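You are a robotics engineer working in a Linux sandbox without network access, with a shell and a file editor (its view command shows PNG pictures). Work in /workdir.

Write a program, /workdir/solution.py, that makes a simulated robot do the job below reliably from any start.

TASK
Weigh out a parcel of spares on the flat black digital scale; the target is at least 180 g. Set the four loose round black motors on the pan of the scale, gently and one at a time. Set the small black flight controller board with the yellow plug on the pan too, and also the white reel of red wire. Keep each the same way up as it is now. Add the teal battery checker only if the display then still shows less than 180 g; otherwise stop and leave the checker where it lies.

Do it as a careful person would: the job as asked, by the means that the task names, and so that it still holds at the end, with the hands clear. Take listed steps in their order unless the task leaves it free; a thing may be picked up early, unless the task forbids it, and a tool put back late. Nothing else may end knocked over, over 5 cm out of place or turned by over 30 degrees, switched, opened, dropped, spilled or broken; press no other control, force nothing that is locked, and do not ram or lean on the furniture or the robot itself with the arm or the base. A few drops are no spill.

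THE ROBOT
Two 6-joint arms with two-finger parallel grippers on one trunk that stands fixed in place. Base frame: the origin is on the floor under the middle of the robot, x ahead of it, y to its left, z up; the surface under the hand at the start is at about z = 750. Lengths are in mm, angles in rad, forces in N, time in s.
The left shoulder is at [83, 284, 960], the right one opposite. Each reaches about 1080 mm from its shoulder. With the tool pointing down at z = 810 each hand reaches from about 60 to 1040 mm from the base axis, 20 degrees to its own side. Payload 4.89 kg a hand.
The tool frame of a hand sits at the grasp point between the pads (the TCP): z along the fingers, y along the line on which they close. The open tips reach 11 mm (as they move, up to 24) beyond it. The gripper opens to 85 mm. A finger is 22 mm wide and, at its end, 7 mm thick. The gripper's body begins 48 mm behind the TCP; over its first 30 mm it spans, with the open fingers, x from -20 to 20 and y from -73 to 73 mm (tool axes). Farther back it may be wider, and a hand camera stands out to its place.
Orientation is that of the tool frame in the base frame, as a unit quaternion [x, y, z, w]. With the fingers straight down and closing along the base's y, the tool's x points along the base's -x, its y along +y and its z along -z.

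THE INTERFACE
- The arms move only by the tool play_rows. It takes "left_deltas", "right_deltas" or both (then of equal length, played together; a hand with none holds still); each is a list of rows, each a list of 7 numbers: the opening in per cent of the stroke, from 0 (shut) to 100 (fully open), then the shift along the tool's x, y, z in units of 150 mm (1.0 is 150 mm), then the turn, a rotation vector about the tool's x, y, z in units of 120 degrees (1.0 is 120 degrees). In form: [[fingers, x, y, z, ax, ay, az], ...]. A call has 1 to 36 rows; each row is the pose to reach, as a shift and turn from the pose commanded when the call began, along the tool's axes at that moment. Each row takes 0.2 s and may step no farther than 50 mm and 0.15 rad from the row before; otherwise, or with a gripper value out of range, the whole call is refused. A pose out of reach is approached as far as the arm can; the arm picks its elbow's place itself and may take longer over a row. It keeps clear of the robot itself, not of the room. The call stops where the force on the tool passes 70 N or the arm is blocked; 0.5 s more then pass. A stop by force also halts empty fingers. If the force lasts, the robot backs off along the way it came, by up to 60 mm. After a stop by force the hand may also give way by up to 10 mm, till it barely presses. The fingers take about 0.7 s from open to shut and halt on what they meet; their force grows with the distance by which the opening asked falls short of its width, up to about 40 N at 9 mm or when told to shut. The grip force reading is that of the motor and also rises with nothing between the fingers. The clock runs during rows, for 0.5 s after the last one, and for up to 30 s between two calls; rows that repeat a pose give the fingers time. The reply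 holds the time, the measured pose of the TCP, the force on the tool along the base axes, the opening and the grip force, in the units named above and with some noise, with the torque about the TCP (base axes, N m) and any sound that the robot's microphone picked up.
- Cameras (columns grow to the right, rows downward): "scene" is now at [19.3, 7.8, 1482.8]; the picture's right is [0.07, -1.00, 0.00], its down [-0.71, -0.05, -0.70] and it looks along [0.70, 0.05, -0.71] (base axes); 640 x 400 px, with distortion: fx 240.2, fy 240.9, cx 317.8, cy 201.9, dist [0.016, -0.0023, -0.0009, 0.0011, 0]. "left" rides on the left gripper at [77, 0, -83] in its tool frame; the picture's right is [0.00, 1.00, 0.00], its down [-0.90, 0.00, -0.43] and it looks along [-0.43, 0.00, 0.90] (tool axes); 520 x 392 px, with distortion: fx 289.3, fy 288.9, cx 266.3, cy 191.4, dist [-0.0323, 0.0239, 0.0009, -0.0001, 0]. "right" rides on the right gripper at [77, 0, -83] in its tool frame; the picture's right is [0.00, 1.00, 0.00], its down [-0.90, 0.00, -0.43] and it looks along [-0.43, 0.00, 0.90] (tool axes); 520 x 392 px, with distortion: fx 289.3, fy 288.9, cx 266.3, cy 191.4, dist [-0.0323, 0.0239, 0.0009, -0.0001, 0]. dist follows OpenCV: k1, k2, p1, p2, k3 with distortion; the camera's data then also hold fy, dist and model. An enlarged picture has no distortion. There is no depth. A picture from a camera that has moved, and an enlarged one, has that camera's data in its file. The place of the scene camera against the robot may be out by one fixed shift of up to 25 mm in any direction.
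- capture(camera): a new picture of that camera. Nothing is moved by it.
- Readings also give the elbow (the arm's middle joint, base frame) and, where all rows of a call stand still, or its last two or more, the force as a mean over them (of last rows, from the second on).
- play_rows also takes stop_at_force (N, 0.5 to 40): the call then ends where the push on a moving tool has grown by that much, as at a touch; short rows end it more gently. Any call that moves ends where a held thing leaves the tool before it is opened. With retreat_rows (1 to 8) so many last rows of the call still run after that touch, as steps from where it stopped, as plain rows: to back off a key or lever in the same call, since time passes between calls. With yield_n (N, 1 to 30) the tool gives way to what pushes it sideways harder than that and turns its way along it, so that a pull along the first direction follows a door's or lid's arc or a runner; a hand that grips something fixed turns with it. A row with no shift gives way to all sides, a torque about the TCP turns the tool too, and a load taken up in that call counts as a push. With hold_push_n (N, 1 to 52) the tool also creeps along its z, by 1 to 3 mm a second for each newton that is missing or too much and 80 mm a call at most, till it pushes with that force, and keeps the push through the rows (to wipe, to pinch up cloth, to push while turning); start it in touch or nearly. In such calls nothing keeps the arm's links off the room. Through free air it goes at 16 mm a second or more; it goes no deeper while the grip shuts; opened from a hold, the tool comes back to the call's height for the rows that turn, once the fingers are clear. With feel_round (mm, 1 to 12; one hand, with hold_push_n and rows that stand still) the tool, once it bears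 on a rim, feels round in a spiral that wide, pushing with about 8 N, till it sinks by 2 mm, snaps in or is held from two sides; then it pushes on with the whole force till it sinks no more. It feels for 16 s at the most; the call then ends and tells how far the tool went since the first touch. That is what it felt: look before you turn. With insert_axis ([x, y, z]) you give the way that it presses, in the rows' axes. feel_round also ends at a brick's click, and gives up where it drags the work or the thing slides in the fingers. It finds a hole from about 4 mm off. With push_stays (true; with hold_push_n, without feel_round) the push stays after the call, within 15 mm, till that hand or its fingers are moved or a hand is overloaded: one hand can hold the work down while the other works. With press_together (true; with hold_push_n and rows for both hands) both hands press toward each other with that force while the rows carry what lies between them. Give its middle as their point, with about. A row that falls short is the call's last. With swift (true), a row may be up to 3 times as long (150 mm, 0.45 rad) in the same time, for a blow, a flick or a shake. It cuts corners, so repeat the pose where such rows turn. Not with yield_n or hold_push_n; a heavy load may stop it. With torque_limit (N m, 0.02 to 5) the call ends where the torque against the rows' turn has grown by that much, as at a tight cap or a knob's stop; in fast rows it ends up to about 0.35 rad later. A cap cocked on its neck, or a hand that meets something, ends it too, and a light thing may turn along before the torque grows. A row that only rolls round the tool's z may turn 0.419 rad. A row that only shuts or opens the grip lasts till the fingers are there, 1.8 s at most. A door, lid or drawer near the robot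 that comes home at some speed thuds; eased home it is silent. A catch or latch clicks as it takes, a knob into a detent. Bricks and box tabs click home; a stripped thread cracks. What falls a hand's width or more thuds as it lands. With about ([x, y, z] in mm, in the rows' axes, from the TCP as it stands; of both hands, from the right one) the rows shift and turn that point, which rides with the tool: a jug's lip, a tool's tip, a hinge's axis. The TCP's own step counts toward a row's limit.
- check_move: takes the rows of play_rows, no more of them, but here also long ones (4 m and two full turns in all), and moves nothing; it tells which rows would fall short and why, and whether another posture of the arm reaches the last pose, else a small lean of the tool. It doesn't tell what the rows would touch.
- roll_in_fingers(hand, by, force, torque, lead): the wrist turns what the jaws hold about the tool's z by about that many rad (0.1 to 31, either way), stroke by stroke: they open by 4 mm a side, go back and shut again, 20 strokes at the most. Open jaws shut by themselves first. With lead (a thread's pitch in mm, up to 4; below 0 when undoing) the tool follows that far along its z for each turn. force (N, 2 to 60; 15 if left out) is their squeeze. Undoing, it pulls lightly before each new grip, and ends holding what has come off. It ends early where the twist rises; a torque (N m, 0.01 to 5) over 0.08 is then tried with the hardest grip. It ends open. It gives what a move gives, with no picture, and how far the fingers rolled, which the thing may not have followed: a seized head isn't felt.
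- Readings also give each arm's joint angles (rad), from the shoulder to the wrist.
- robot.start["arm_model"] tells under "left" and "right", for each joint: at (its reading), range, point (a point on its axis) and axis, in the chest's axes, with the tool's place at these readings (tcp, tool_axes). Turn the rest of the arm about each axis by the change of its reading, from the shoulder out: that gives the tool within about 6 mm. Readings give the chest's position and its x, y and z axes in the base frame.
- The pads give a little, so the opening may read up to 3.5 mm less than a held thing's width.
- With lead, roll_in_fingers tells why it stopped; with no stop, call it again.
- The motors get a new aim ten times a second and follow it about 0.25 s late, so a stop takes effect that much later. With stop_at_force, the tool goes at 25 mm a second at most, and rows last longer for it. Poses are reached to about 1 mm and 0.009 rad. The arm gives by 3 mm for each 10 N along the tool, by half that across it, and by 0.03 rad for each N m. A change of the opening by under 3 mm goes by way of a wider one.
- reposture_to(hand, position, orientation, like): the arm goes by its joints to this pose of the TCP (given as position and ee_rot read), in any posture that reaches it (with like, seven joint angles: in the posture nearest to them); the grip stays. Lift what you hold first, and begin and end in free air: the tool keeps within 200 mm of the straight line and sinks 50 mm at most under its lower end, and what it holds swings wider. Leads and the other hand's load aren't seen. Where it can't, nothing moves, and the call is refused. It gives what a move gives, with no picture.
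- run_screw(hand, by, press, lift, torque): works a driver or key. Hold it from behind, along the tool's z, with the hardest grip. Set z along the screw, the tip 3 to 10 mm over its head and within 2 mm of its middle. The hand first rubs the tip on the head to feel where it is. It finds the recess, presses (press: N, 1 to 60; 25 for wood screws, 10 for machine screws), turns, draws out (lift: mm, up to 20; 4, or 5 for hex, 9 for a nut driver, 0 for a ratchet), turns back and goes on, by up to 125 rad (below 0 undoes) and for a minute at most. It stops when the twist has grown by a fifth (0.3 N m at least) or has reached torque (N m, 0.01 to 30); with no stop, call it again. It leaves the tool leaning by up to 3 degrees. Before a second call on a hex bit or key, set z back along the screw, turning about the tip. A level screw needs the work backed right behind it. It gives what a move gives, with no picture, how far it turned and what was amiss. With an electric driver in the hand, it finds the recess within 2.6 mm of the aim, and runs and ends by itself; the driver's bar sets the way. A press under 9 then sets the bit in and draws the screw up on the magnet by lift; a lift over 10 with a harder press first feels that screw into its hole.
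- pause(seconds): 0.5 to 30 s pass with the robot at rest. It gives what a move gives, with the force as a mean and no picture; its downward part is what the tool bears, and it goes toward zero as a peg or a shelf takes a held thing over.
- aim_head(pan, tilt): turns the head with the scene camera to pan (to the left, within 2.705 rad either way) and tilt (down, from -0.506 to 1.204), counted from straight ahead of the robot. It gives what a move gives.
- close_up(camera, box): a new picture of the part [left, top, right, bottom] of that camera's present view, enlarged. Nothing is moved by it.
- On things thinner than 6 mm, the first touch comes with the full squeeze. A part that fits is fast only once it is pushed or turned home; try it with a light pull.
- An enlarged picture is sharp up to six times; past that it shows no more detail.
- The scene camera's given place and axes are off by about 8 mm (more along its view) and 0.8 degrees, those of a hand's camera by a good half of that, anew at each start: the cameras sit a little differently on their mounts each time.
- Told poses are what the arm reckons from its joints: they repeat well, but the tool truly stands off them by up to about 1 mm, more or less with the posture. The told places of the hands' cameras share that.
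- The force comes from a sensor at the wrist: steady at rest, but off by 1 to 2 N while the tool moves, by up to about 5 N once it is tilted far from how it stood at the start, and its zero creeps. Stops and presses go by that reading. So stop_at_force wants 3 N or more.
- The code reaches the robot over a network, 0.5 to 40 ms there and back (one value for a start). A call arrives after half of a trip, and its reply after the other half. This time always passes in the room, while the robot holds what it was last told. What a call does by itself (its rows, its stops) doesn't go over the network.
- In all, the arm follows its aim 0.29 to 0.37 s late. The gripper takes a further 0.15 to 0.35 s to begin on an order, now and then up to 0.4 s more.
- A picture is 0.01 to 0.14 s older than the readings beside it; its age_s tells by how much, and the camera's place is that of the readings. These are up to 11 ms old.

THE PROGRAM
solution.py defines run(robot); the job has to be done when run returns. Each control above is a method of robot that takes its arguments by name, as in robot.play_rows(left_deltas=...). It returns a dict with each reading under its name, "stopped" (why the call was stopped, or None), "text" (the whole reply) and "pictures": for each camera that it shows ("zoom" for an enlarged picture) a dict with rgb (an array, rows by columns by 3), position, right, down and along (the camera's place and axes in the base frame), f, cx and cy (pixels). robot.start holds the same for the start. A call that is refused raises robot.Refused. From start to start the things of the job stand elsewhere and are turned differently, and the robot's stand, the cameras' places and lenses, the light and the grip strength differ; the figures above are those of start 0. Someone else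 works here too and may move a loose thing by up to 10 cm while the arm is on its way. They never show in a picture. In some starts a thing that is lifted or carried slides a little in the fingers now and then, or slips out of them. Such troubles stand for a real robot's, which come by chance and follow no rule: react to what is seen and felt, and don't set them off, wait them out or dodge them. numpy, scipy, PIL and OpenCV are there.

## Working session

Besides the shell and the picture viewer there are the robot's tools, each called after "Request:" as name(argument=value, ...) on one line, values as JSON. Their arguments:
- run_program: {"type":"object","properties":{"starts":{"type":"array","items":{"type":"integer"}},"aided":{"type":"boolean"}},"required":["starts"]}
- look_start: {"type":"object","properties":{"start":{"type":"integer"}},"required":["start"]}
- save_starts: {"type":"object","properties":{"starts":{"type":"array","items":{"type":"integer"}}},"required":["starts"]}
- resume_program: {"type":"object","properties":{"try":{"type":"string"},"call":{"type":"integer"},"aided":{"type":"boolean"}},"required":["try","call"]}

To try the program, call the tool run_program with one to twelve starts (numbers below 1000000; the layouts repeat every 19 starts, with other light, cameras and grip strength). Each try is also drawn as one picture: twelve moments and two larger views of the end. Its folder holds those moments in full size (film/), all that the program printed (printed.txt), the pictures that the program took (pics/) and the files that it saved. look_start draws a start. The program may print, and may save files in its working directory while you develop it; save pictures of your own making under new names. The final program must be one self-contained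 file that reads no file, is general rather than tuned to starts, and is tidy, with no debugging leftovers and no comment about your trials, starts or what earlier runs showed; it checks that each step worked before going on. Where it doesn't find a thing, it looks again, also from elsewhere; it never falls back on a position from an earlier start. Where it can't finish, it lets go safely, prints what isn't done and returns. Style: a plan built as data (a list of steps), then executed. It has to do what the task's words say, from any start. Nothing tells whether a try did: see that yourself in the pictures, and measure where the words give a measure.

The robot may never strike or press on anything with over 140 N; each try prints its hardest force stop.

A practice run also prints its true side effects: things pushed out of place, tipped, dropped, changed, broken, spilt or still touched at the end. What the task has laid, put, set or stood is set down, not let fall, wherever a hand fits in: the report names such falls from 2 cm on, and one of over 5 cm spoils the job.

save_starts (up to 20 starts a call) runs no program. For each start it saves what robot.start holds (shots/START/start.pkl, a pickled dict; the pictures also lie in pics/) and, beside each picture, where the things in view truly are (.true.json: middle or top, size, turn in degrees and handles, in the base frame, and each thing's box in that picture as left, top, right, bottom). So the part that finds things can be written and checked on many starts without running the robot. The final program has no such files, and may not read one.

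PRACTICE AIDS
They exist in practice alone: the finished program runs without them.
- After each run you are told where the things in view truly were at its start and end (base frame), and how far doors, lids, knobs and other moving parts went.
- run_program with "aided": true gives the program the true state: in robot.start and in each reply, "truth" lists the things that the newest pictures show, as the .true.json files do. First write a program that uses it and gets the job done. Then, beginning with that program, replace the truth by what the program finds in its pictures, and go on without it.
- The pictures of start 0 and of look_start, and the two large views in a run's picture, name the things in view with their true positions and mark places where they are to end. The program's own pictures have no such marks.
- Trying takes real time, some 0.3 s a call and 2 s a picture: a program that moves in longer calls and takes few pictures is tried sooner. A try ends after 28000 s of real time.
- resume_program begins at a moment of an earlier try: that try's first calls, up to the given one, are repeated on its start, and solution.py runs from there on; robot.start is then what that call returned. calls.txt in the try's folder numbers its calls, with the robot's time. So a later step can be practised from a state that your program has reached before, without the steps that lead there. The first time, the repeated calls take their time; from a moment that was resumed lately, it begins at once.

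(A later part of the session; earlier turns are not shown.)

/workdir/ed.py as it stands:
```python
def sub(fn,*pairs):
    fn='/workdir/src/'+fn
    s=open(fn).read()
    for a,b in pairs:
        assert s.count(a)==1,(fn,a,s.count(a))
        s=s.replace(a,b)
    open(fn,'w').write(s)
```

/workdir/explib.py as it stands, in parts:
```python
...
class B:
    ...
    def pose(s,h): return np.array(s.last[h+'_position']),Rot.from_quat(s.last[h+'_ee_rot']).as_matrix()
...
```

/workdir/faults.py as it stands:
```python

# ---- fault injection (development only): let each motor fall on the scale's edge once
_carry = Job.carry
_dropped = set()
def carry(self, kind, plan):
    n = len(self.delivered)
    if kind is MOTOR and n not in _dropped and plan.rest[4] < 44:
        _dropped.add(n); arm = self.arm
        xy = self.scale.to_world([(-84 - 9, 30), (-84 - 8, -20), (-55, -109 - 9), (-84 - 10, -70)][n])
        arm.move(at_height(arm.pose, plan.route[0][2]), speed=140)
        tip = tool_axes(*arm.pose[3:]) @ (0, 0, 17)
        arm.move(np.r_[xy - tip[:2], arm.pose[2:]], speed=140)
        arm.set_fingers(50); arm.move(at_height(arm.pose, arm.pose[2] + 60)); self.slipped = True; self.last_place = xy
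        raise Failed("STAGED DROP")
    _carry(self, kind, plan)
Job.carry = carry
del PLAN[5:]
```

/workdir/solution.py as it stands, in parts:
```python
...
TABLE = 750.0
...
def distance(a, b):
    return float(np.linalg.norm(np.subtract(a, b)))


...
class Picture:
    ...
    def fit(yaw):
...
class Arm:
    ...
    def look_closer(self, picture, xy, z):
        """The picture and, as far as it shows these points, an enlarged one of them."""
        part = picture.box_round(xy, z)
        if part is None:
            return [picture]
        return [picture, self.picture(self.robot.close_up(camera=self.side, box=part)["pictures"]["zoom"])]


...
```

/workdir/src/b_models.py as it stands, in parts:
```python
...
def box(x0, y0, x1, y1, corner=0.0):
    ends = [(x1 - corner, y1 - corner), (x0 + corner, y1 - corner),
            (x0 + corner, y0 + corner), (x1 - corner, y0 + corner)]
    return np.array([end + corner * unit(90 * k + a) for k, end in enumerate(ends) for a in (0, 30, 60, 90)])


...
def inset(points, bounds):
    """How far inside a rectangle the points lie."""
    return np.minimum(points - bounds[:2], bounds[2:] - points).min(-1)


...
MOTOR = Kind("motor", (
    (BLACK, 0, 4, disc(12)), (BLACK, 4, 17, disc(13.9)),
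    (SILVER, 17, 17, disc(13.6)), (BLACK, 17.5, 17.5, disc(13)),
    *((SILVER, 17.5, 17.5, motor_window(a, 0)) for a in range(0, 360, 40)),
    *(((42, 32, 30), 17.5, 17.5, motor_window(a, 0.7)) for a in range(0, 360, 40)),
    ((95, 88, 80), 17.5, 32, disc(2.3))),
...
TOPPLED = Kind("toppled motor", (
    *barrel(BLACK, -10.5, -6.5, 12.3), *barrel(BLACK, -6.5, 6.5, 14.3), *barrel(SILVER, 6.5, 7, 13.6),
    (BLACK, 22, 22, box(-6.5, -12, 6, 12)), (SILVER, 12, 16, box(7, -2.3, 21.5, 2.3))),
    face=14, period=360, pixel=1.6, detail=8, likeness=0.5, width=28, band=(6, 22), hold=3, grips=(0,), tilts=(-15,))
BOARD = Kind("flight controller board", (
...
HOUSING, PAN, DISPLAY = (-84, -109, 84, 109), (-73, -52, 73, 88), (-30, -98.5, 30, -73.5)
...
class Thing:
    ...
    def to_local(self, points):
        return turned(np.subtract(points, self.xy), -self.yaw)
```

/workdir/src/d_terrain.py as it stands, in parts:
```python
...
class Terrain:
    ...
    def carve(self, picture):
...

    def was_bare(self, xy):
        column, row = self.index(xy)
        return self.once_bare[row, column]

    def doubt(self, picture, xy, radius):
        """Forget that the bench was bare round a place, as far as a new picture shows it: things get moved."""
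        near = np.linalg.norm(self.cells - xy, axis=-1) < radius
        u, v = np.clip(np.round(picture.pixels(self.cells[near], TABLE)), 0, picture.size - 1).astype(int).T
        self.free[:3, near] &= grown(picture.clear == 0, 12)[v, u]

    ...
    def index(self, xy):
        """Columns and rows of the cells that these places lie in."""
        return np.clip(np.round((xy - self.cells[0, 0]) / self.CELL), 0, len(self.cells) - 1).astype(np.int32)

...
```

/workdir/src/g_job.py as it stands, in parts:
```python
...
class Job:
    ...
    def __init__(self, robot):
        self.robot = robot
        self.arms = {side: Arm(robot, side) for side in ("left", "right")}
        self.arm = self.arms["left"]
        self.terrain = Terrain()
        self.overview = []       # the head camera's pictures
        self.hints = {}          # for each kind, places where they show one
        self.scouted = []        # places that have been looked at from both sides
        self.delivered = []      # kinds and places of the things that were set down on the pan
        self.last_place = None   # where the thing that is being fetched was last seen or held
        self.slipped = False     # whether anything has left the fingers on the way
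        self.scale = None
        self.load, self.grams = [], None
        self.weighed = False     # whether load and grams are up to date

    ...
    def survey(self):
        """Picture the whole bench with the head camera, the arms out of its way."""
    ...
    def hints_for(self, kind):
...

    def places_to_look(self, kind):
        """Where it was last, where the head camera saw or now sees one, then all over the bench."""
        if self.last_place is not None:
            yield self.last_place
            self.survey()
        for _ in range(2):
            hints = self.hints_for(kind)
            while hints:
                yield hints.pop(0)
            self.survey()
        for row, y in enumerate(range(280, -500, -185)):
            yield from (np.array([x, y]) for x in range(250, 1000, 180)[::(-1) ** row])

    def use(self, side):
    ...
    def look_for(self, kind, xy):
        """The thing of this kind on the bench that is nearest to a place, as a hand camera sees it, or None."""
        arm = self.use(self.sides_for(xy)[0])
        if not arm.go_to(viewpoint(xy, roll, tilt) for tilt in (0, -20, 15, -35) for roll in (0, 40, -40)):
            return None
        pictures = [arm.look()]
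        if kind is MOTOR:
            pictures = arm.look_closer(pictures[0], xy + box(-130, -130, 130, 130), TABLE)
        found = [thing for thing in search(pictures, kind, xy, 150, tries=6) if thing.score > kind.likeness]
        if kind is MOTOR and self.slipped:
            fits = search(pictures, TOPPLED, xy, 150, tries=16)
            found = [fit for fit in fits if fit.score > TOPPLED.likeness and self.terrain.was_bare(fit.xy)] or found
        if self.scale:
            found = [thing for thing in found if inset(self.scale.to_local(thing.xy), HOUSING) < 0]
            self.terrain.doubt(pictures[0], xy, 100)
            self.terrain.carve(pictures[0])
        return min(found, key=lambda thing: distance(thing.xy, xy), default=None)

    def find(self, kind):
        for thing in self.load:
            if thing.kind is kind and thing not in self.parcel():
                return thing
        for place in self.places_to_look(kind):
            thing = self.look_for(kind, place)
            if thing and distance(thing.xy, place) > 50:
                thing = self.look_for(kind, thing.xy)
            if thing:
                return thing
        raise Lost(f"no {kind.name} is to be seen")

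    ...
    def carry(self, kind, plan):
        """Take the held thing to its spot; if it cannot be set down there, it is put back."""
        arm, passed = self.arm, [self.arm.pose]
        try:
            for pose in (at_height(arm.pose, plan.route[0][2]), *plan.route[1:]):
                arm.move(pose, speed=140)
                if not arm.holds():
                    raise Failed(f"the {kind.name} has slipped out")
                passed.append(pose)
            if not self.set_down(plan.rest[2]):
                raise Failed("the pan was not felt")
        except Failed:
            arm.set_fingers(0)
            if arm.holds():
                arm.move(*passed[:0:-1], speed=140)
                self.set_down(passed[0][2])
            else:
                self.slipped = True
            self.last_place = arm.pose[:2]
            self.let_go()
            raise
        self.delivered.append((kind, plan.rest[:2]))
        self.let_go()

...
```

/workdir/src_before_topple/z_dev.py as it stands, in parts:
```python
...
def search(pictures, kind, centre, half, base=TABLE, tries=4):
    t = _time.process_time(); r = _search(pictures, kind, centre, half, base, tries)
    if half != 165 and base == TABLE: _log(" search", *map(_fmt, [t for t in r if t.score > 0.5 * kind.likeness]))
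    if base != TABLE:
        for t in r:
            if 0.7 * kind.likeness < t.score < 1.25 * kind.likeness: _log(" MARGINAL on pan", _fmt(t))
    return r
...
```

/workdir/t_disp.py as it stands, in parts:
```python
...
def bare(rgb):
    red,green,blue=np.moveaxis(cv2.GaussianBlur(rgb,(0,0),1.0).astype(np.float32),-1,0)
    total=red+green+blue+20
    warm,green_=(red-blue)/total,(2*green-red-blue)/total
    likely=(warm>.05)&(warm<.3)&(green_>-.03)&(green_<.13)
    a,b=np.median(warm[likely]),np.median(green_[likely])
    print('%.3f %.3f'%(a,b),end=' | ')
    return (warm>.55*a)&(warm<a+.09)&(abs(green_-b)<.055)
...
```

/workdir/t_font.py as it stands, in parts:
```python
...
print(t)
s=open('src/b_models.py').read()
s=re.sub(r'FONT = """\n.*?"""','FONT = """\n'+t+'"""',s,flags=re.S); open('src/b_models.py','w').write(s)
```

```bash
cd /workdir && python3 - <<'EOF'
from ed import sub
sub('d_terrain.py',
('''    def was_bare(self, xy):
        column, row = self.index(xy)
        return self.once_bare[row, column]
''','''    def newly_covered(self, xy):
        column, row = self.index(xy)
        return self.once_bare[row, column] and not self.free[0, row, column]
'''))
sub('b_models.py',("detail=8, likeness=0.5, width=28, band=(6, 22)","detail=8, likeness=0.4, width=28, band=(6, 22)"))
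sub('g_job.py',
('''        self.slipped = False     # whether anything has left the fingers on the way
''','''        self.slips = []          # places where a motor has left the fingers
'''),
('''    def places_to_look(self, kind):
        """Where it was last, where the head camera saw or now sees one, then all over the bench."""
        if self.last_place is not None:
            yield self.last_place
            self.survey()
        for _ in range(2):
            hints = self.hints_for(kind)
            while hints:
                yield hints.pop(0)
            self.survey()
        for row, y in enumerate(range(280, -500, -185)):
            yield from (np.array([x, y]) for x in range(250, 1000, 180)[::(-1) ** row])
''','''    def searches(self, kind):
        """What to look for and where: at its last place, where the head camera sees one, then all over the bench."""
        if self.last_place is not None:
            yield kind, self.last_place
            self.survey()
        for _ in range(2):
            hints = self.hints_for(kind)
            while hints:
                yield kind, hints.pop(0)
            self.survey()
        if kind is MOTOR:
            yield from ((TOPPLED, place) for place in self.slips[::-1])
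        for row, y in enumerate(range(280, -500, -185)):
            yield from ((kind, np.array([x, y])) for x in range(250, 1000, 180)[::(-1) ** row])
'''),
('''        if kind is MOTOR:
            pictures = arm.look_closer(pictures[0], xy + box(-130, -130, 130, 130), TABLE)
        found = [thing for thing in search(pictures, kind, xy, 150, tries=6) if thing.score > kind.likeness]
        if kind is MOTOR and self.slipped:
            fits = search(pictures, TOPPLED, xy, 150, tries=16)
            found = [fit for fit in fits if fit.score > TOPPLED.likeness and self.terrain.was_bare(fit.xy)] or found
        if self.scale:
            found = [thing for thing in found if inset(self.scale.to_local(thing.xy), HOUSING) < 0]
            self.terrain.doubt(pictures[0], xy, 100)
            self.terrain.carve(pictures[0])
''','''        if kind.pixel < 2:
            pictures = arm.look_closer(pictures[0], xy + box(-130, -130, 130, 130), TABLE)
        fits = search(pictures, kind, xy, 150, tries=16 if kind is TOPPLED else 6)
        found = [thing for thing in fits if thing.score > kind.likeness]
        if self.scale:
            found = [thing for thing in found if inset(self.scale.to_local(thing.xy), HOUSING) < 0]
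            self.terrain.doubt(pictures[0], xy, 100)
            self.terrain.carve(pictures[0])
        if kind is TOPPLED:
            found = [thing for thing in found if self.terrain.newly_covered(thing.xy)]
'''),
('''        for place in self.places_to_look(kind):
            thing = self.look_for(kind, place)
            if thing and distance(thing.xy, place) > 50:
                thing = self.look_for(kind, thing.xy)
''','''        for sought, place in self.searches(kind):
            thing = self.look_for(sought, place)
            if thing and distance(thing.xy, place) > 50:
                thing = self.look_for(sought, thing.xy)
'''),
('''            else:
                self.slipped = True
''','''            elif kind is MOTOR:
                self.slips.append(arm.pose[:2])
'''))
EOF
sed -i 's/self.slipped = True; self.last_place = xy/self.slips.append(xy); self.last_place = xy/' faults.py
sed -i 's/if kind is MOTOR and n not in _dropped/if kind is MOTOR and n in (0, 2) and n not in _dropped/' faults.py
cat src/z_dev.py | head -80; cat build.sh; sh build.sh dev && cat faults.py >> solution.py && python3 -c "import solution"; rm -f log.txt
```

```text
# ---- development logging
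import time as _time, pickle as _pickle
_LOG = open("log.txt", "w")
_N = [0]
def _log(*a): print(*a, file=_LOG, flush=True)
def _fmt(t): return "%s(%.1f,%.1f,y%.0f,s%.2f)" % (t.kind.name[:5], *t.xy, t.yaw, t.score)
_play = Arm.play
def play(self, poses, **o):
    try: r = _play(self, poses, **o)
    except FellShort:
        _log("  SHORT", self.side[0], np.round(poses[-1], 1).tolist(), self.reading("position").tolist()); raise
    txt = self.reply.get("text", "")
    _log("  play", self.side[0], "t%.0f" % self.reply["clock"], np.round(poses[-1], 1).tolist(), self.reading("position").tolist(), "w", self.reading("gripper_width"), "F", self.reading("contact_force").tolist(), (r or "")[:110] if not (r and "as much" in r) else "TOUCH", [l for l in txt.split("\n") if "sound" in l.lower() or "microph" in l.lower()] or "")
    return r
Arm.play = play
_search = search
def search(pictures, kind, centre, half, base=TABLE, tries=4):
    t = _time.process_time(); r = _search(pictures, kind, centre, half, base, tries)
    if half != 165 and base == TABLE: _log(" search", *map(_fmt, [t for t in r if t.score > 0.5 * kind.likeness]))
    if base != TABLE:
        for t in r:
            if 0.7 * kind.likeness < t.score < 1.25 * kind.likeness: _log(" MARGINAL on pan", _fmt(t))
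    return r
_bf = Job.hints_for
def hints_for(self, kind):
    new = kind not in self.hints; r = _bf(self, kind)
    if new: _log(" hints", kind.name, np.round(r).tolist())
    return r
Job.hints_for = hints_for
_take = Job.take
def take(self, thing, plan):
    global refine
    keep = refine
    def noisy(p, g):
        r = keep(p, g); _log(" low", _fmt(g), _fmt(r)); return r
    refine = noisy
    try: return _take(self, thing, plan)
    finally: refine = keep
Job.take = take
_weigh = Job.weigh
def weigh(self):
    _weigh(self); _log("WEIGH", self.grams, _fmt(self.scale), [(t.kind.name[:5], np.round(self.scale.to_local(t.xy)).tolist(), round(t.score, 2)) for t in self.load])
Job.weigh = weigh
_rd = read_display
def read_display(pictures, scale):
    g = glyphs(pictures, scale); r = _rd(pictures, scale)
    if r is None or min(max(correlation(s, d, np.ones(d.shape)).item() for d in DIGITS) for s in g[:-1]) < 0.9: _log(" display", r, [np.round(np.sort([correlation(s, d, np.ones(d.shape)).item() for d in DIGITS])[-2:], 2).tolist() for s in g])
    _pickle.dump((r, g), open("glyphs.pkl", "ab"))
    return r
_reaches = Arm.reaches
_CH = [0]
def reaches(self, goals):
    _CH[0] += 1; return _reaches(self, goals)
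Arm.reaches = reaches
_pt = plan_transfer
def plan_transfer(arm, room, scale, thing):
    t, c = _time.process_time(), _CH[0]
    p = _pt(arm, room, scale, thing)
    _log("PLAN", arm.side, _fmt(thing), "%.1fs" % (_time.process_time() - t), _CH[0] - c, "checks", p and (np.round(p.grip).tolist(), np.round(p.route[1]).tolist(), np.round(p.rest).tolist(), "lift", round(p.route[0][2] - p.grip[2])))
    h = (room.gaps == 0).sum(0) * room.STEP
    im = cv2.applyColorMap(np.clip(h * 3.2, 0, 255).astype(np.uint8), cv2.COLORMAP_JET); im[h == 0] = 255; im[(room.hazards > 1) & (h == 0)] = 190
    im = cv2.resize(im, None, fx=2, fy=2, interpolation=cv2.INTER_NEAREST)
    if p:
        under, hand = carried_points(thing, p.grip)
        way = [p.grip, p.route[1], p.rest]
        for a, b in zip(way, way[1:]):
            for q in np.linspace(a, b, 5):
                cv2.polylines(im, [room.index(q[:2] + turned(under[:, :2], q[3] - p.grip[3])) * 2], True, (0, 0, 0), 1)
        for q in (p.grip, p.rest):
            for k in (0, 1): cv2.fillConvexPoly(im, cv2.convexHull(room.index(q[:2] + turned(hand[12 * k:12 * k + 6, :2], q[3] - p.grip[3])) * 2), (255, 0, 255))
    _N[0] += 1; cv2.imwrite("plan%02d.png" % _N[0], im[120:880, 200:960].transpose(1, 0, 2)[::-1, ::-1])
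    return p
_print = print
def print(*a, **k):
    if "file" not in k: _print(*a, file=_LOG, flush=True)
    if "file" in k or not str(a[0]).startswith("Done") or "check the" in str(a[0]): _print(*a, **k)
# build.sh [dev]
cat src/[a-y]_*.py > vis.py
if [ "$1" = dev ]; then cat vis.py src/z_dev.py > solution.py; else cp vis.py solution.py; fi
```

Request:
run_program(starts=[0,8])

```text
start 0: the program ran to its end; ended at 574 s after 380 calls; force stops 0; side effects: none; picture: runs/017_start0/film.png
truly, at the start (base frame, mm): wire reel middle [345.0, -279.0, 764.0], turned -63.0 degrees; digital scale pan top [540.0, 215.0, 768.0], turned 0.0 degrees; flight controller board middle [897.0, 125.0, 754.0], turned 59.0 degrees; spare motor middle [481.0, -43.0, 752.0], turned 162.0 degrees; spare motor middle [282.0, 166.0, 752.0], turned -128.0 degrees; pitch stick middle [589.0, -134.0, 804.0], turned to 0.0 degrees (shut -25.0, open 25.0); pitch stick gimbal middle [589.0, -134.0, 786.0], turned to -0.0 degrees (shut -22.0, open 22.0); radio power switch middle [559.0, -93.0, 799.0], turned to -18.0 degrees (shut -18.0, open 18.0); power supply switch middle [759.0, -289.0, 866.0], turned to -18.0 degrees (shut -18.0, open 18.0); battery pack middle [560.0, -215.0, 764.0], turned -4.0 degrees; black battery wire middle [629.0, -215.0, 758.0]; red battery wire middle [628.0, -225.0, 758.0]; battery pack middle [558.0, -272.0, 766.0], turned 3.0 degrees; black battery wire middle [628.0, -263.0, 758.0]; throttle stick middle [571.0, -48.0, 802.0], turned to -25.0 degrees (shut -25.0, open 25.0); red battery wire middle [629.0, -274.0, 758.0]
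truly, at the end (base frame, mm): wire reel middle [345.0, -279.0, 764.0], turned -63.0 degrees; digital scale pan top [540.0, 215.0, 768.0], turned 0.0 degrees; flight controller board middle [897.0, 125.0, 754.0], turned 59.0 degrees; spare motor middle [523.0, 268.0, 770.0], turned -166.0 degrees; spare motor middle [478.0, 272.0, 770.0], turned -137.0 degrees; spare motor middle [597.0, 268.0, 770.0], turned -27.0 degrees; spare motor middle [557.0, 268.0, 770.0], turned -128.0 degrees; flux brush middle [525.0, -426.0, 758.0], turned 88.0 degrees; spare motor's bell middle [478.0, 272.0, 780.0], turned to -0.1 degrees (shut 0.0, open 360.0); spare motor's bell middle [523.0, 268.0, 780.0], turned to 0.2 degrees (shut 0.0, open 360.0); speed controller board middle [600.0, -460.0, 753.0], turned -82.0 degrees; spare motor's bell middle [557.0, 268.0, 780.0], turned to -0.1 degrees (shut 0.0, open 360.0); blue prop nut middle [651.0, 448.0, 789.0], turned -90.0 degrees; yellow propeller middle [647.0, 460.0, 784.0], turned -90.0 degrees; soldering iron cord middle [610.0, -536.0, 757.0]; battery pack middle [558.0, -272.0, 766.0], turned 3.0 degrees
truly, parts that move: pitch stick turns from -25 (shut) to 25 (open) degrees: 0 at the start, 0 to 0 on the way, 0 at the end; pitch stick gimbal turns from -22 (shut) to 22 (open) degrees: -0 at the start, -0 to -0 on the way, -0 at the end; radio power switch turns from -18 (shut) to 18 (open) degrees: -18 at the start, -18 to -18 on the way, -18 at the end; power supply switch turns from -18 (shut) to 18 (open) degrees: -18 at the start, -18 to -18 on the way, -18 at the end; throttle stick turns from -25 (shut) to 25 (open) degrees: -25 at the start, -25 to -25 on the way, -25 at the end; rear right motor turns from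 0 (shut) to 360 (open) degrees: -0 at the start, -0 to -0 on the way, -0 at the end; digital scale tare button slides from 0 (shut) to 2 (open) mm: -0 at the start, -0 to -0 on the way, -0 at the end; spare motor's bell turns from 0 (shut) to 360 (open) degrees: 0 at the start, -0.1 to 0 on the way, -0.1 at the end
Trouble (set motor 1 of 4 on the pan): STAGED DROP.
Trouble (set motor 3 of 4 on the pan): STAGED DROP.
Trouble (set motor 4 of 4 on the pan): the fingers met something on their way down to the toppled motor.
Trouble (set motor 4 of 4 on the pan): the fingers met something on their way down to the toppled motor.

start 8: the program ran to its end; ended at 430 s after 264 calls; force stops 0; side effects: none; picture: runs/017_start8/film.png
truly, at the start (base frame, mm): wire reel middle [336.0, -263.0, 764.0], turned 87.0 degrees; digital scale pan top [590.0, 215.0, 768.0], turned 0.0 degrees; flight controller board middle [962.0, 128.0, 754.0], turned -86.0 degrees; spare motor middle [501.0, -29.0, 752.0], turned 87.0 degrees; spare motor middle [329.0, 49.0, 752.0], turned -92.0 degrees; power supply switch middle [809.0, -289.0, 866.0], turned to -18.0 degrees (shut -18.0, open 18.0); digital scale middle [590.0, 197.0, 759.0], turned 0.0 degrees; soldering station switch middle [825.0, -436.0, 843.0], turned to -18.0 degrees (shut -18.0, open 18.0); voltage dial middle [776.0, -289.0, 786.0], turned to -100.0 degrees (shut -100.0, open 100.0); test lead middle [726.0, -334.0, 753.0]; digital scale tare button middle [645.0, 111.0, 769.0], slid to -0.0 (shut 0.0, open 2.0); bench power supply middle [848.0, -290.0, 802.0], turned -91.0 degrees; test lead socket middle [663.0, -305.0, 754.0], turned -90.0 degrees; power board middle [685.0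, -390.0, 753.0], turned -102.0 degrees; red battery wire middle [679.0, -274.0, 758.0]; black battery wire middle [678.0, -263.0, 758.0]
truly, at the end (base frame, mm): wire reel middle [336.0, -263.0, 764.0], turned 87.0 degrees; digital scale pan top [590.0, 215.0, 768.0], turned 0.0 degrees; flight controller board middle [962.0, 128.0, 754.0], turned -86.0 degrees; spare motor middle [536.0, 269.0, 770.0], turned -151.0 degrees; flux brush middle [575.0, -426.0, 758.0], turned 88.0 degrees; spare motor's bell middle [536.0, 269.0, 780.0], turned to -0.9 degrees (shut 0.0, open 360.0); spare motor's bell middle [573.0, 269.0, 780.0], turned to 0.6 degrees (shut 0.0, open 360.0); speed controller board middle [650.0, -460.0, 753.0], turned -82.0 degrees; spare motor's bell middle [610.0, 268.0, 780.0], turned to -0.7 degrees (shut 0.0, open 360.0); battery pack middle [608.0, -272.0, 766.0], turned 3.0 degrees; soldering iron cord middle [660.0, -536.0, 757.0]; yellow propeller middle [697.0, 460.0, 784.0], turned -90.0 degrees; spare motor's bell middle [647.0, 268.0, 780.0], turned to -1.2 degrees (shut 0.0, open 360.0); rear right motor middle [701.0, 448.0, 772.0], turned to -0.0 degrees (shut 0.0, open 360.0); power board middle [685.0, -390.0, 753.0], turned -102.0 degrees; nut driver middle [633.0, -660.0, 758.0], turned -2.0 degrees
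truly, parts that move: power supply switch turns from -18 (shut) to 18 (open) degrees: -18 at the start, -18 to -18 on the way, -18 at the end; soldering station switch turns from -18 (shut) to 18 (open) degrees: -18 at the start, -18 to -18 on the way, -18 at the end; voltage dial turns from -100 (shut) to 100 (open) degrees: -100 at the start, -100 to -100 on the way, -100 at the end; digital scale tare button slides from 0 (shut) to 2 (open) mm: -0 at the start, -0 to -0 on the way, -0 at the end; heat dial turns from -90 (shut) to 90 (open) degrees: -90 at the start, -90 to -90 on the way, -90 at the end; spare motor's bell turns from 0 (shut) to 360 (open) degrees: 0 at the start, -1.3 to 0 on the way, -0.9 at the end; rear right motor turns from 0 (shut) to 360 (open) degrees: -0 at the start, -0 to -0 on the way, -0 at the end; front right motor turns from 0 (shut) to 360 (open) degrees: -0 at the start, -0 to -0 on the way, -0 at the end
Trouble (set motor 1 of 4 on the pan): STAGED DROP.
Trouble (set motor 1 of 4 on the pan): the fingers shut to 0 mm, which is not the motor.
Trouble (set motor 3 of 4 on the pan): STAGED DROP.
Trouble (set motor 3 of 4 on the pan): the fingers met something on their way down to the motor.
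Trouble (set motor 3 of 4 on the pan): the fingers met something on their way down to the motor.
```

```bash
cd /workdir && for s in 0 8; do echo == $s; grep -v "  play" runs/017_start$s/log.txt | cut -c1-230; done
```

```text
== 0
 hints scale [[559.0, 192.0]]
 search scale(545.7,195.3,y0,s0.82)
WEIGH 0 scale(541.3,197.7,y0,s0.86) []
Done: find and read the scale; 0 g.
 hints motor [[414.0, 47.0], [345.0, 113.0], [292.0, 162.0], [496.0, -51.0]]
 search motor(335.3,118.2,y13,s0.59) motor(402.0,53.5,y20,s0.51) motor(481.9,-42.2,y1,s0.48)
PLAN left motor(402.0,53.5,y20,s0.51) 1.9s 2 checks ([402.0, 53.0, 778.0, 0.0, 0.0], [500.0, 161.0, 812.0, 0.0, 0.0], [598.0, 269.0, 796.0, 0.0, 0.0], 'lift', 34)
 low motor(402.0,53.5,y20,s0.51) motor(401.3,53.9,y20,s0.53)
Trouble (set motor 1 of 4 on the pan): STAGED DROP.
WEIGH 0 scale(541.3,197.3,y0,s0.86) []
 search motor(335.3,118.8,y13,s0.53) motor(360.4,231.2,y25,s0.17)
 search motor(334.7,118.5,y13,s0.55) motor(283.0,166.3,y32,s0.55)
PLAN left motor(334.7,118.5,y13,s0.55) 1.9s 2 checks ([335.0, 119.0, 778.0, 0.0, 0.0], [467.0, 193.0, 812.0, 0.0, 0.0], [598.0, 268.0, 796.0, 0.0, 0.0], 'lift', 34)
 low motor(334.7,118.5,y13,s0.55) motor(334.4,118.5,y13,s0.54)
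WEIGH 31 scale(541.3,197.3,y0,s0.84) [('motor', [57.0, 71.0], 0.49)]
Done: set motor 1 of 4 on the pan; 31 g.
 search motor(283.2,166.4,y32,s0.55)
 search motor(283.0,166.4,y33,s0.53)
PLAN left motor(283.0,166.4,y33,s0.53) 1.9s 2 checks ([283.0, 166.0, 778.0, 0.0, 0.0], [446.0, 192.0, 812.0, 0.0, 0.0], [558.0, 268.0, 796.0, 0.0, 0.0], 'lift', 34)
 low motor(283.0,166.4,y33,s0.53) motor(282.4,166.6,y32,s0.55)
WEIGH 62 scale(541.0,197.7,y0,s0.84) [('motor', [17.0, 70.0], 0.52), ('motor', [57.0, 71.0], 0.49)]
Done: set motor 2 of 4 on the pan; 62 g.
 search
 search motor(482.1,-42.5,y1,s0.49)
PLAN left motor(482.1,-42.5,y1,s0.49) 1.8s 2 checks ([482.0, -43.0, 778.0, 0.0, 0.0], [502.0, 113.0, 812.0, 0.0, 0.0], [522.0, 269.0, 796.0, 0.0, 0.0], 'lift', 34)
 low motor(482.1,-42.5,y1,s0.49) motor(481.5,-42.5,y1,s0.49)
Trouble (set motor 3 of 4 on the pan): STAGED DROP.
WEIGH 62 scale(541.7,197.3,y0,s0.83) [('motor', [16.0, 71.0], 0.51), ('motor', [57.0, 71.0], 0.49)]
 search motor(486.5,64.3,y6,s0.49)
PLAN left motor(486.5,64.3,y6,s0.49) 1.8s 2 checks ([482.0, 72.0, 780.0, 120.0, 43.0], [499.0, 172.0, 814.0, 120.0, 43.0], [515.0, 273.0, 798.0, 150.0, 43.0], 'lift', 34)
 low motor(486.5,64.3,y6,s0.49) motor(486.0,63.8,y3,s0.51)
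WEIGH 93 scale(541.3,197.3,y0,s0.84) [('motor', [-17.0, 71.0], 0.54), ('motor', [17.0, 71.0], 0.53), ('motor', [57.0, 71.0], 0.5)]
Done: set motor 3 of 4 on the pan; 93 g.
 hints motor [[630.0, 272.0]]
 search
 search toppl(550.2,129.7,y266,s0.79) toppl(548.0,-48.7,y180,s0.78) toppl(432.8,229.2,y180,s0.73) toppl(519.0,129.6,y270,s0.72) toppl(571.4,94.3,y95,s0.69) toppl(516.6,93.2,y91,s0.65) toppl(598.3,51.6,y262,s0.56) toppl(577.9,-67.2
 search toppl(543.7,-47.3,y183,s0.81) toppl(550.2,129.4,y265,s0.77) toppl(576.2,112.7,y180,s0.72) toppl(550.6,62.7,y145,s0.63) toppl(548.0,93.1,y87,s0.62) toppl(608.8,18.2,y142,s0.62) toppl(514.4,93.4,y88,s0.61) toppl(438.1,210.0,
PLAN left toppl(550.6,62.7,y145,s0.63) 1.8s 2 checks ([544.0, 67.0, 782.0, -35.0, -15.0], [471.0, 163.0, 824.0, -35.0, 45.0], [488.0, 266.0, 798.0, -30.0, 45.0], 'lift', 43)
 low toppl(550.6,62.7,y145,s0.63) toppl(545.6,61.4,y136,s0.36)
Trouble (set motor 4 of 4 on the pan): the fingers met something on their way down to the toppled motor.
 search
 hints motor [[630.0, 272.0]]
 search
 hints motor [[630.0, 272.0]]
 search
 search toppl(550.2,129.6,y266,s0.79) toppl(547.9,-48.7,y180,s0.77) toppl(432.7,228.9,y180,s0.73) toppl(519.0,129.6,y270,s0.72) toppl(571.1,93.9,y95,s0.67) toppl(517.1,93.2,y93,s0.64) toppl(598.2,51.6,y262,s0.57) toppl(577.9,-67.2
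 search toppl(544.1,-47.3,y183,s0.81) toppl(551.0,129.3,y264,s0.77) toppl(576.6,112.6,y180,s0.71) toppl(551.2,63.0,y145,s0.63) toppl(609.7,18.8,y142,s0.63) toppl(515.4,93.0,y91,s0.61) toppl(437.6,209.7,y228,s0.60) toppl(593.8,-35.
PLAN left toppl(551.2,63.0,y145,s0.63) 1.7s 2 checks ([545.0, 67.0, 782.0, -35.0, -15.0], [471.0, 188.0, 824.0, -35.0, 45.0], [488.0, 266.0, 798.0, -30.0, 45.0], 'lift', 43)
 low toppl(551.2,63.0,y145,s0.63) toppl(546.2,62.1,y136,s0.37)
Trouble (set motor 4 of 4 on the pan): the fingers met something on their way down to the toppled motor.
 search
 hints motor [[630.0, 272.0]]
 search
 hints motor [[629.0, 272.0]]
 search
 search toppl(550.2,129.6,y266,s0.79) toppl(548.1,-49.0,y180,s0.78) toppl(432.8,229.1,y180,s0.73) toppl(518.9,129.5,y270,s0.72) toppl(571.1,94.0,y95,s0.69) toppl(516.7,93.1,y92,s0.64) toppl(577.9,-67.2,y186,s0.56) toppl(609.0,20.5
 search toppl(541.6,-48.4,y182,s0.75) toppl(564.1,127.7,y269,s0.67) toppl(605.6,16.7,y137,s0.60) toppl(544.1,92.5,y86,s0.60) toppl(512.8,92.3,y89,s0.60) toppl(435.8,207.8,y235,s0.60) toppl(591.2,-35.7,y85,s0.59) toppl(569.0,-63.8,
 search toppl(433.6,229.5,y180,s0.77) toppl(548.4,296.0,y266,s0.69) toppl(466.1,324.5,y266,s0.65) toppl(392.5,324.3,y269,s0.63) toppl(545.7,128.5,y291,s0.61) toppl(526.9,95.6,y99,s0.57) toppl(496.5,335.5,y17,s0.44) toppl(331.3,334
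PLAN left toppl(433.6,229.5,y180,s0.77) 2.2s 2 checks ([426.0, 229.0, 782.0, 0.0, -15.0], [488.0, 248.0, 814.0, 0.0, 45.0], [488.0, 266.0, 798.0, -30.0, 45.0], 'lift', 33)
 low toppl(433.6,229.5,y180,s0.77) toppl(437.0,227.6,y173,s0.50)
WEIGH 124 scale(541.0,197.7,y0,s0.85) [('motor', [-62.0, 74.0], 0.61), ('motor', [-17.0, 71.0], 0.53), ('motor', [17.0, 70.0], 0.52), ('motor', [57.0, 71.0], 0.5)]
Done: set motor 4 of 4 on the pan; 124 g.
== 8
 hints scale [[594.0, 205.0], [154.0, -211.0]]
 search scale(587.0,193.3,y-1,s0.76)
WEIGH 0 scale(590.3,197.3,y0,s0.81) []
Done: find and read the scale; 0 g.
 hints motor [[411.0, 182.0], [500.0, -19.0], [331.0, 60.0], [452.0, -85.0]]
 search motor(407.0,172.2,y19,s0.52) motor(329.3,49.4,y28,s0.50)
PLAN left motor(407.0,172.2,y19,s0.52) 1.9s 2 checks ([407.0, 172.0, 778.0, 0.0, 0.0], [477.0, 120.0, 812.0, 0.0, 0.0], [647.0, 268.0, 796.0, 0.0, 0.0], 'lift', 34)
 low motor(407.0,172.2,y19,s0.52) motor(406.6,171.7,y19,s0.53)
Trouble (set motor 1 of 4 on the pan): STAGED DROP.
WEIGH 31 scale(591.0,197.0,y-1,s0.77) [('motor', [-83.0, 25.0], 0.59)]
PLAN left motor(508.3,222.6,y2,s0.59) 2.0s 2 checks ([514.0, 223.0, 799.0, 0.0, 15.0], [584.0, 245.0, 815.0, 0.0, 15.0], [654.0, 267.0, 799.0, 0.0, 15.0], 'lift', 16)
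 low motor(508.3,222.6,y2,s0.59) motor(508.1,222.8,y1,s0.48)
Trouble (set motor 1 of 4 on the pan): the fingers shut to 0 mm, which is not the motor.
WEIGH 31 scale(590.3,197.7,y0,s0.78) [('motor', [-12.0, -14.0], 0.57)]
PLAN left motor(578.5,183.3,y-3,s0.57) 1.9s 2 checks ([578.0, 183.0, 796.0, 0.0, 0.0], [613.0, 226.0, 812.0, 0.0, 0.0], [647.0, 269.0, 796.0, 30.0, 0.0], 'lift', 16)
 low motor(578.5,183.3,y-3,s0.57) motor(578.2,182.8,y-3,s0.53)
WEIGH 31 scale(591.3,197.0,y-1,s0.78) [('motor', [55.0, 73.0], 0.49)]
Done: set motor 1 of 4 on the pan; 31 g.
 search motor(500.8,-28.7,y8,s0.52) motor(453.0,-94.9,y8,s0.47)
PLAN left motor(500.8,-28.7,y8,s0.52) 1.8s 2 checks ([501.0, -29.0, 778.0, 0.0, 0.0], [555.0, 119.0, 812.0, 0.0, 0.0], [610.0, 268.0, 796.0, 0.0, 0.0], 'lift', 34)
 low motor(500.8,-28.7,y8,s0.52) motor(500.6,-29.3,y8,s0.51)
WEIGH 62 scale(590.3,197.0,y0,s0.78) [('motor', [19.0, 71.0], 0.51), ('motor', [57.0, 71.0], 0.49)]
Done: set motor 2 of 4 on the pan; 62 g.
 search motor(328.9,49.1,y29,s0.50)
PLAN left motor(328.9,49.1,y29,s0.50) 1.8s 2 checks ([329.0, 49.0, 778.0, 0.0, 0.0], [450.0, 159.0, 812.0, 0.0, 0.0], [571.0, 268.0, 796.0, 0.0, 0.0], 'lift', 34)
 low motor(328.9,49.1,y29,s0.50) motor(328.7,48.6,y29,s0.51)
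Trouble (set motor 3 of 4 on the pan): STAGED DROP.
WEIGH 62 scale(591.3,197.3,y-1,s0.74) [('motor', [17.0, 71.0], 0.5), ('motor', [54.0, 72.0], 0.48)]
 search motor(534.8,71.6,y8,s0.50)
PLAN left motor(534.8,71.6,y8,s0.50) 1.8s 2 checks ([534.0, 78.0, 781.0, 100.0, 35.0], [554.0, 175.0, 815.0, 100.0, 35.0], [575.0, 272.0, 799.0, 59.0, 35.0], 'lift', 34)
 low motor(534.8,71.6,y8,s0.50) motor(534.7,71.6,y7,s0.57)
Trouble (set motor 3 of 4 on the pan): the fingers met something on their way down to the motor.
 search motor(534.7,71.4,y7,s0.50)
PLAN left motor(534.7,71.4,y7,s0.50) 1.8s 5 checks ([531.0, 66.0, 781.0, -120.0, 35.0], [534.0, 164.0, 815.0, -91.0, 35.0], [536.0, 263.0, 799.0, -91.0, 35.0], 'lift', 34)
 low motor(534.7,71.4,y7,s0.50) motor(533.9,70.9,y7,s0.55)
Trouble (set motor 3 of 4 on the pan): the fingers met something on their way down to the motor.
 search motor(536.1,71.7,y7,s0.53)
PLAN right motor(536.1,71.7,y7,s0.53) 1.8s 8 checks ([535.0, 78.0, 781.0, 100.0, 35.0], [526.0, 124.0, 815.0, 100.0, 35.0], [567.0, 269.0, 799.0, 179.0, 35.0], 'lift', 34)
 low motor(536.1,71.7,y7,s0.53) motor(536.0,70.8,y7,s0.59)
WEIGH 93 scale(592.3,197.7,y-1,s0.77) [('motor', [-20.0, 71.0], 0.56), ('motor', [17.0, 71.0], 0.55), ('motor', [55.0, 72.0], 0.53)]
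Done: set motor 3 of 4 on the pan; 93 g.
 search motor(452.5,-94.8,y9,s0.49)
PLAN right motor(452.5,-94.8,y9,s0.49) 1.7s 2 checks ([453.0, -95.0, 778.0, 0.0, 0.0], [495.0, 87.0, 812.0, 0.0, 0.0], [537.0, 270.0, 796.0, -1.0, 0.0], 'lift', 34)
 low motor(452.5,-94.8,y9,s0.49) motor(453.7,-95.0,y8,s0.53)
WEIGH 124 scale(592.0,197.3,y-1,s0.77) [('motor', [-56.0, 72.0], 0.63), ('motor', [-19.0, 72.0], 0.56), ('motor', [18.0, 71.0], 0.53), ('motor', [55.0, 72.0], 0.51)]
Done: set motor 4 of 4 on the pan; 124 g.
```

View /workdir/runs/017_start8/film.png

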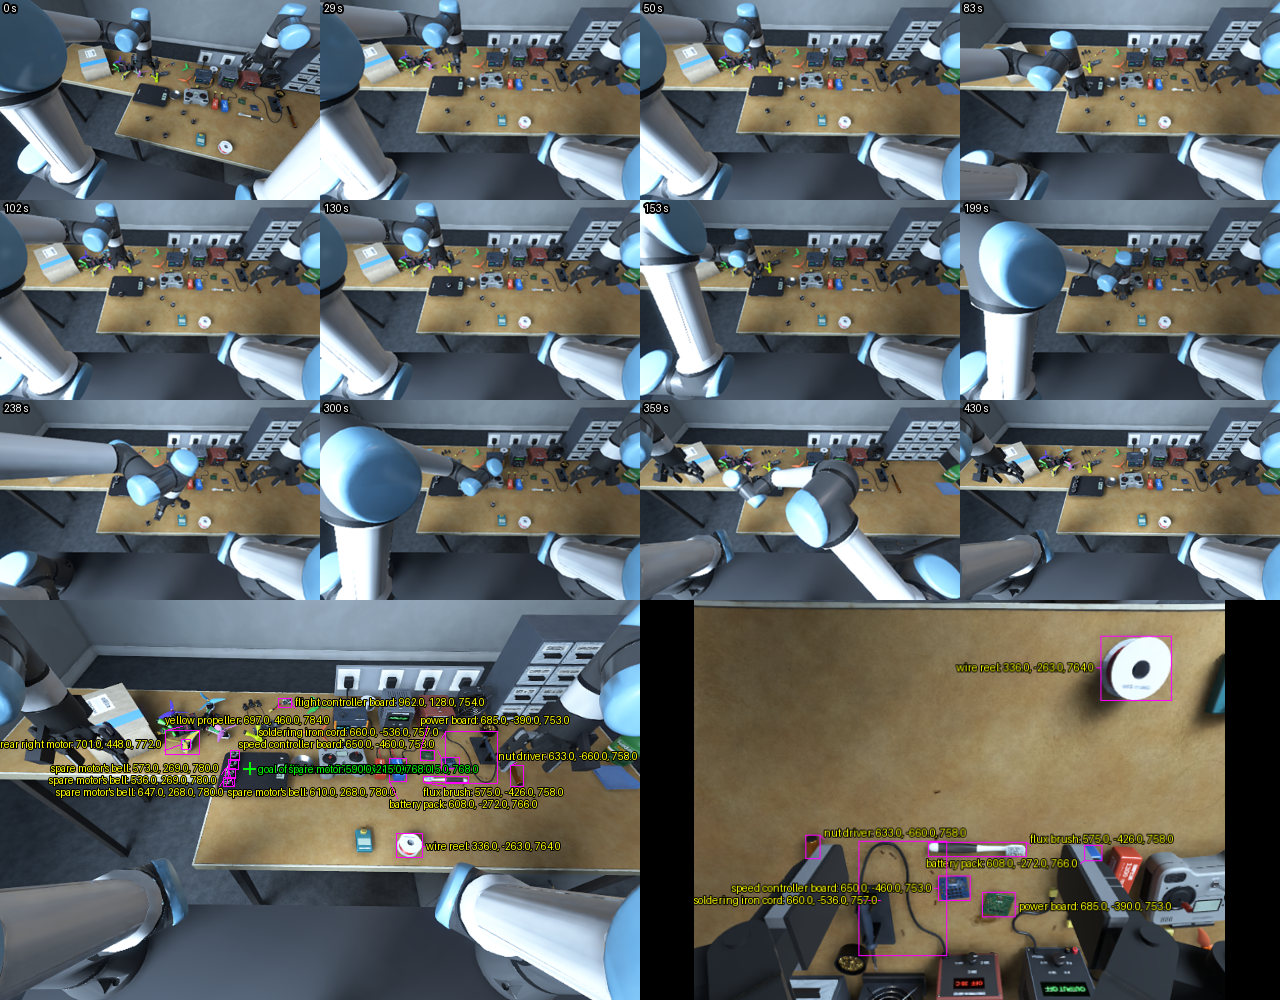

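```bash
cd /workdir && python3 - <<'EOF'
from ed import sub
sub('d_terrain.py',
('''    def newly_covered(self, xy):
        column, row = self.index(xy)
        return self.once_bare[row, column] and not self.free[0, row, column]
''','''    def newly_covered(self, xy):
        """Whether something now lies at a place where the bench has been bare."""
        near = np.linalg.norm(self.cells - xy, axis=-1) < 10
        return (self.once_bare & ~self.free[0])[near].mean() > 0.75
'''))
EOF
sh build.sh dev && cat faults.py >> solution.py && python3 -c "import solution"; rm -f log.txt; awk 'length>120{print FILENAME": "FNR": "length}' src/[a-y]_*.py
```

```text
src/e_arm.py: 29: 121
src/f_plan.py: 39: 124
```

Request:
run_program(starts=[0,46])

```text
start 0: the program ran to its end; ended at 755 s after 456 calls; force stops 0; side effects: none; picture: runs/018_start0/film.png
truly, at the start (base frame, mm): wire reel middle [345.0, -279.0, 764.0], turned -63.0 degrees; digital scale pan top [540.0, 215.0, 768.0], turned 0.0 degrees; flight controller board middle [897.0, 125.0, 754.0], turned 59.0 degrees; spare motor middle [481.0, -43.0, 752.0], turned 162.0 degrees; spare motor middle [282.0, 166.0, 752.0], turned -128.0 degrees; pitch stick middle [589.0, -134.0, 804.0], turned to 0.0 degrees (shut -25.0, open 25.0); pitch stick gimbal middle [589.0, -134.0, 786.0], turned to -0.0 degrees (shut -22.0, open 22.0); radio power switch middle [559.0, -93.0, 799.0], turned to -18.0 degrees (shut -18.0, open 18.0); power supply switch middle [759.0, -289.0, 866.0], turned to -18.0 degrees (shut -18.0, open 18.0); battery pack middle [560.0, -215.0, 764.0], turned -4.0 degrees; black battery wire middle [629.0, -215.0, 758.0]; red battery wire middle [628.0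, -225.0, 758.0]; battery pack middle [558.0, -272.0, 766.0], turned 3.0 degrees; black battery wire middle [628.0, -263.0, 758.0]; throttle stick middle [571.0, -48.0, 802.0], turned to -25.0 degrees (shut -25.0, open 25.0); red battery wire middle [629.0, -274.0, 758.0]
truly, at the end (base frame, mm): wire reel middle [345.0, -279.0, 764.0], turned -63.0 degrees; digital scale pan top [540.0, 215.0, 768.0], turned 0.0 degrees; flight controller board middle [897.0, 125.0, 754.0], turned 59.0 degrees; spare motor middle [522.0, 268.0, 770.0], turned -149.0 degrees; spare motor middle [476.0, 273.0, 770.0], turned -139.0 degrees; spare motor middle [597.0, 269.0, 770.0], turned -27.0 degrees; spare motor middle [558.0, 269.0, 770.0], turned -119.0 degrees; flux brush middle [525.0, -426.0, 758.0], turned 88.0 degrees; spare motor's bell middle [476.0, 273.0, 780.0], turned to 0.1 degrees (shut 0.0, open 360.0); spare motor's bell middle [522.0, 268.0, 780.0], turned to -0.2 degrees (shut 0.0, open 360.0); speed controller board middle [600.0, -460.0, 753.0], turned -82.0 degrees; spare motor's bell middle [558.0, 269.0, 780.0], turned to 0.3 degrees (shut 0.0, open 360.0); blue prop nut middle [651.0, 448.0, 789.0], turned -90.0 degrees; yellow propeller middle [647.0, 460.0, 784.0], turned -90.0 degrees; soldering iron cord middle [610.0, -536.0, 757.0]; battery pack middle [558.0, -272.0, 766.0], turned 3.0 degrees
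truly, parts that move: pitch stick turns from -25 (shut) to 25 (open) degrees: 0 at the start, 0 to 0 on the way, 0 at the end; pitch stick gimbal turns from -22 (shut) to 22 (open) degrees: -0 at the start, -0 to -0 on the way, -0 at the end; radio power switch turns from -18 (shut) to 18 (open) degrees: -18 at the start, -18 to -18 on the way, -18 at the end; power supply switch turns from -18 (shut) to 18 (open) degrees: -18 at the start, -18 to -18 on the way, -18 at the end; throttle stick turns from -25 (shut) to 25 (open) degrees: -25 at the start, -25 to -25 on the way, -25 at the end; rear right motor turns from 0 (shut) to 360 (open) degrees: -0 at the start, -0 to -0 on the way, -0 at the end; digital scale tare button slides from 0 (shut) to 2 (open) mm: -0 at the start, -0 to -0 on the way, -0 at the end; spare motor's bell turns from 0 (shut) to 360 (open) degrees: 0 at the start, 0 to 0.3 on the way, 0 at the end
Trouble (set motor 1 of 4 on the pan): STAGED DROP.
Trouble (set motor 2 of 4 on the pan): the fingers shut to 0 mm, which is not the motor.
Trouble (set motor 3 of 4 on the pan): STAGED DROP.
Trouble (set motor 4 of 4 on the pan): the fingers met something on their way down to the toppled motor.
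Trouble (set motor 4 of 4 on the pan): the fingers met something on their way down to the toppled motor.
Trouble (set motor 4 of 4 on the pan): the toppled motor is no longer under the hand.

start 46: the program ran to its end; ended at 1328 s after 783 calls; force stops 0; side effects: spare motor tipped; spare motor was let fall 2 cm into its place; picture: runs/018_start46/film.png
truly, at the start (base frame, mm): wire reel middle [336.0, -263.0, 764.0], turned 87.0 degrees; digital scale pan top [590.0, 215.0, 768.0], turned 0.0 degrees; flight controller board middle [962.0, 128.0, 754.0], turned -86.0 degrees; spare motor middle [501.0, -29.0, 752.0], turned 87.0 degrees; spare motor middle [453.0, -95.0, 752.0], turned -151.0 degrees; spare motor middle [329.0, 49.0, 752.0], turned -92.0 degrees; pitch stick middle [639.0, -134.0, 804.0], turned to 0.0 degrees (shut -25.0, open 25.0); radio power switch middle [609.0, -93.0, 799.0], turned to -18.0 degrees (shut -18.0, open 18.0); pitch stick gimbal middle [639.0, -134.0, 786.0], turned to -0.0 degrees (shut -22.0, open 22.0); throttle stick middle [621.0, -48.0, 802.0], turned to -25.0 degrees (shut -25.0, open 25.0); battery pack middle [610.0, -215.0, 764.0], turned -4.0 degrees; radio controller middle [646.0, -89.0, 769.0], turned -84.0 degrees; throttle stick gimbal middle [629.0, -47.0, 786.0], turned to -0.0 degrees (shut -22.0, open 22.0); arm switch middle [665.0, -35.0, 799.0], turned to -18.0 degrees (shut -18.0, open 18.0); battery pack middle [608.0, -272.0, 766.0], turned 3.0 degrees; black battery wire middle [679.0, -215.0, 758.0]
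truly, at the end (base frame, mm): wire reel middle [336.0, -263.0, 764.0], turned 87.0 degrees; digital scale pan top [590.0, 215.0, 768.0], turned 0.0 degrees; flight controller board middle [962.0, 128.0, 754.0], turned -86.0 degrees; spare motor middle [647.0, 269.0, 770.0], turned 87.0 degrees; spare motor middle [572.0, 267.0, 770.0], turned 170.0 degrees; spare motor middle [613.0, 270.0, 770.0], turned -88.0 degrees; spare motor middle [497.0, 226.0, 764.0], turned -72.0 degrees; flux brush middle [575.0, -426.0, 758.0], turned 88.0 degrees; spare motor's bell middle [572.0, 267.0, 780.0], turned to 0.8 degrees (shut 0.0, open 360.0); spare motor's bell middle [487.0, 223.0, 764.0], turned to 0.8 degrees (shut 0.0, open 360.0); speed controller board middle [650.0, -460.0, 753.0], turned -82.0 degrees; spare motor's bell middle [613.0, 270.0, 780.0], turned to 1.3 degrees (shut 0.0, open 360.0); battery pack middle [608.0, -272.0, 766.0], turned 3.0 degrees; soldering iron cord middle [660.0, -536.0, 757.0]; yellow propeller middle [697.0, 460.0, 784.0], turned -90.0 degrees; spare motor's bell middle [647.0, 269.0, 780.0], turned to 0.0 degrees (shut 0.0, open 360.0)
truly, parts that move: pitch stick turns from -25 (shut) to 25 (open) degrees: 0 at the start, 0 to 0 on the way, 0 at the end; radio power switch turns from -18 (shut) to 18 (open) degrees: -18 at the start, -18 to -18 on the way, -18 at the end; pitch stick gimbal turns from -22 (shut) to 22 (open) degrees: -0 at the start, -0 to -0 on the way, -0 at the end; throttle stick turns from -25 (shut) to 25 (open) degrees: -25 at the start, -25 to -25 on the way, -25 at the end; throttle stick gimbal turns from -22 (shut) to 22 (open) degrees: -0 at the start, -0 to -0 on the way, -0 at the end; arm switch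 turns from -18 (shut) to 18 (open) degrees: -18 at the start, -18 to -18 on the way, -18 at the end; spare motor's bell turns from 0 (shut) to 360 (open) degrees: 0 at the start, 0 to 0.8 on the way, 0.8 at the end; rear right motor turns from 0 (shut) to 360 (open) degrees: -0 at the start, -0 to -0 on the way, -0 at the end
Trouble (set motor 1 of 4 on the pan): STAGED DROP.
Trouble (set motor 3 of 4 on the pan): STAGED DROP.
Trouble (set motor 4 of 4 on the pan): the fingers met something on their way down to the toppled motor.
Trouble (set motor 4 of 4 on the pan): the toppled motor is no longer under the hand.
Trouble (set motor 4 of 4 on the pan): the fingers met something on their way down to the toppled motor.
Trouble (set motor 4 of 4 on the pan): the toppled motor is no longer under the hand.
Trouble (set motor 4 of 4 on the pan): the toppled motor is no longer under the hand.
Trouble (set motor 4 of 4 on the pan): the toppled motor is no longer under the hand.
Trouble (set motor 4 of 4 on the pan): the toppled motor is no longer under the hand.
Trouble (set motor 4 of 4 on the pan): the toppled motor is no longer under the hand.
Trouble (set motor 4 of 4 on the pan): the toppled motor is no longer under the hand.
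Trouble (set motor 4 of 4 on the pan): the toppled motor is no longer under the hand.
Trouble (set motor 4 of 4 on the pan): the toppled motor is no longer under the hand.
Trouble (set motor 4 of 4 on the pan): the fingers met something on their way down to the toppled motor.
Not done: set motor 4 of 4 on the pan.
```

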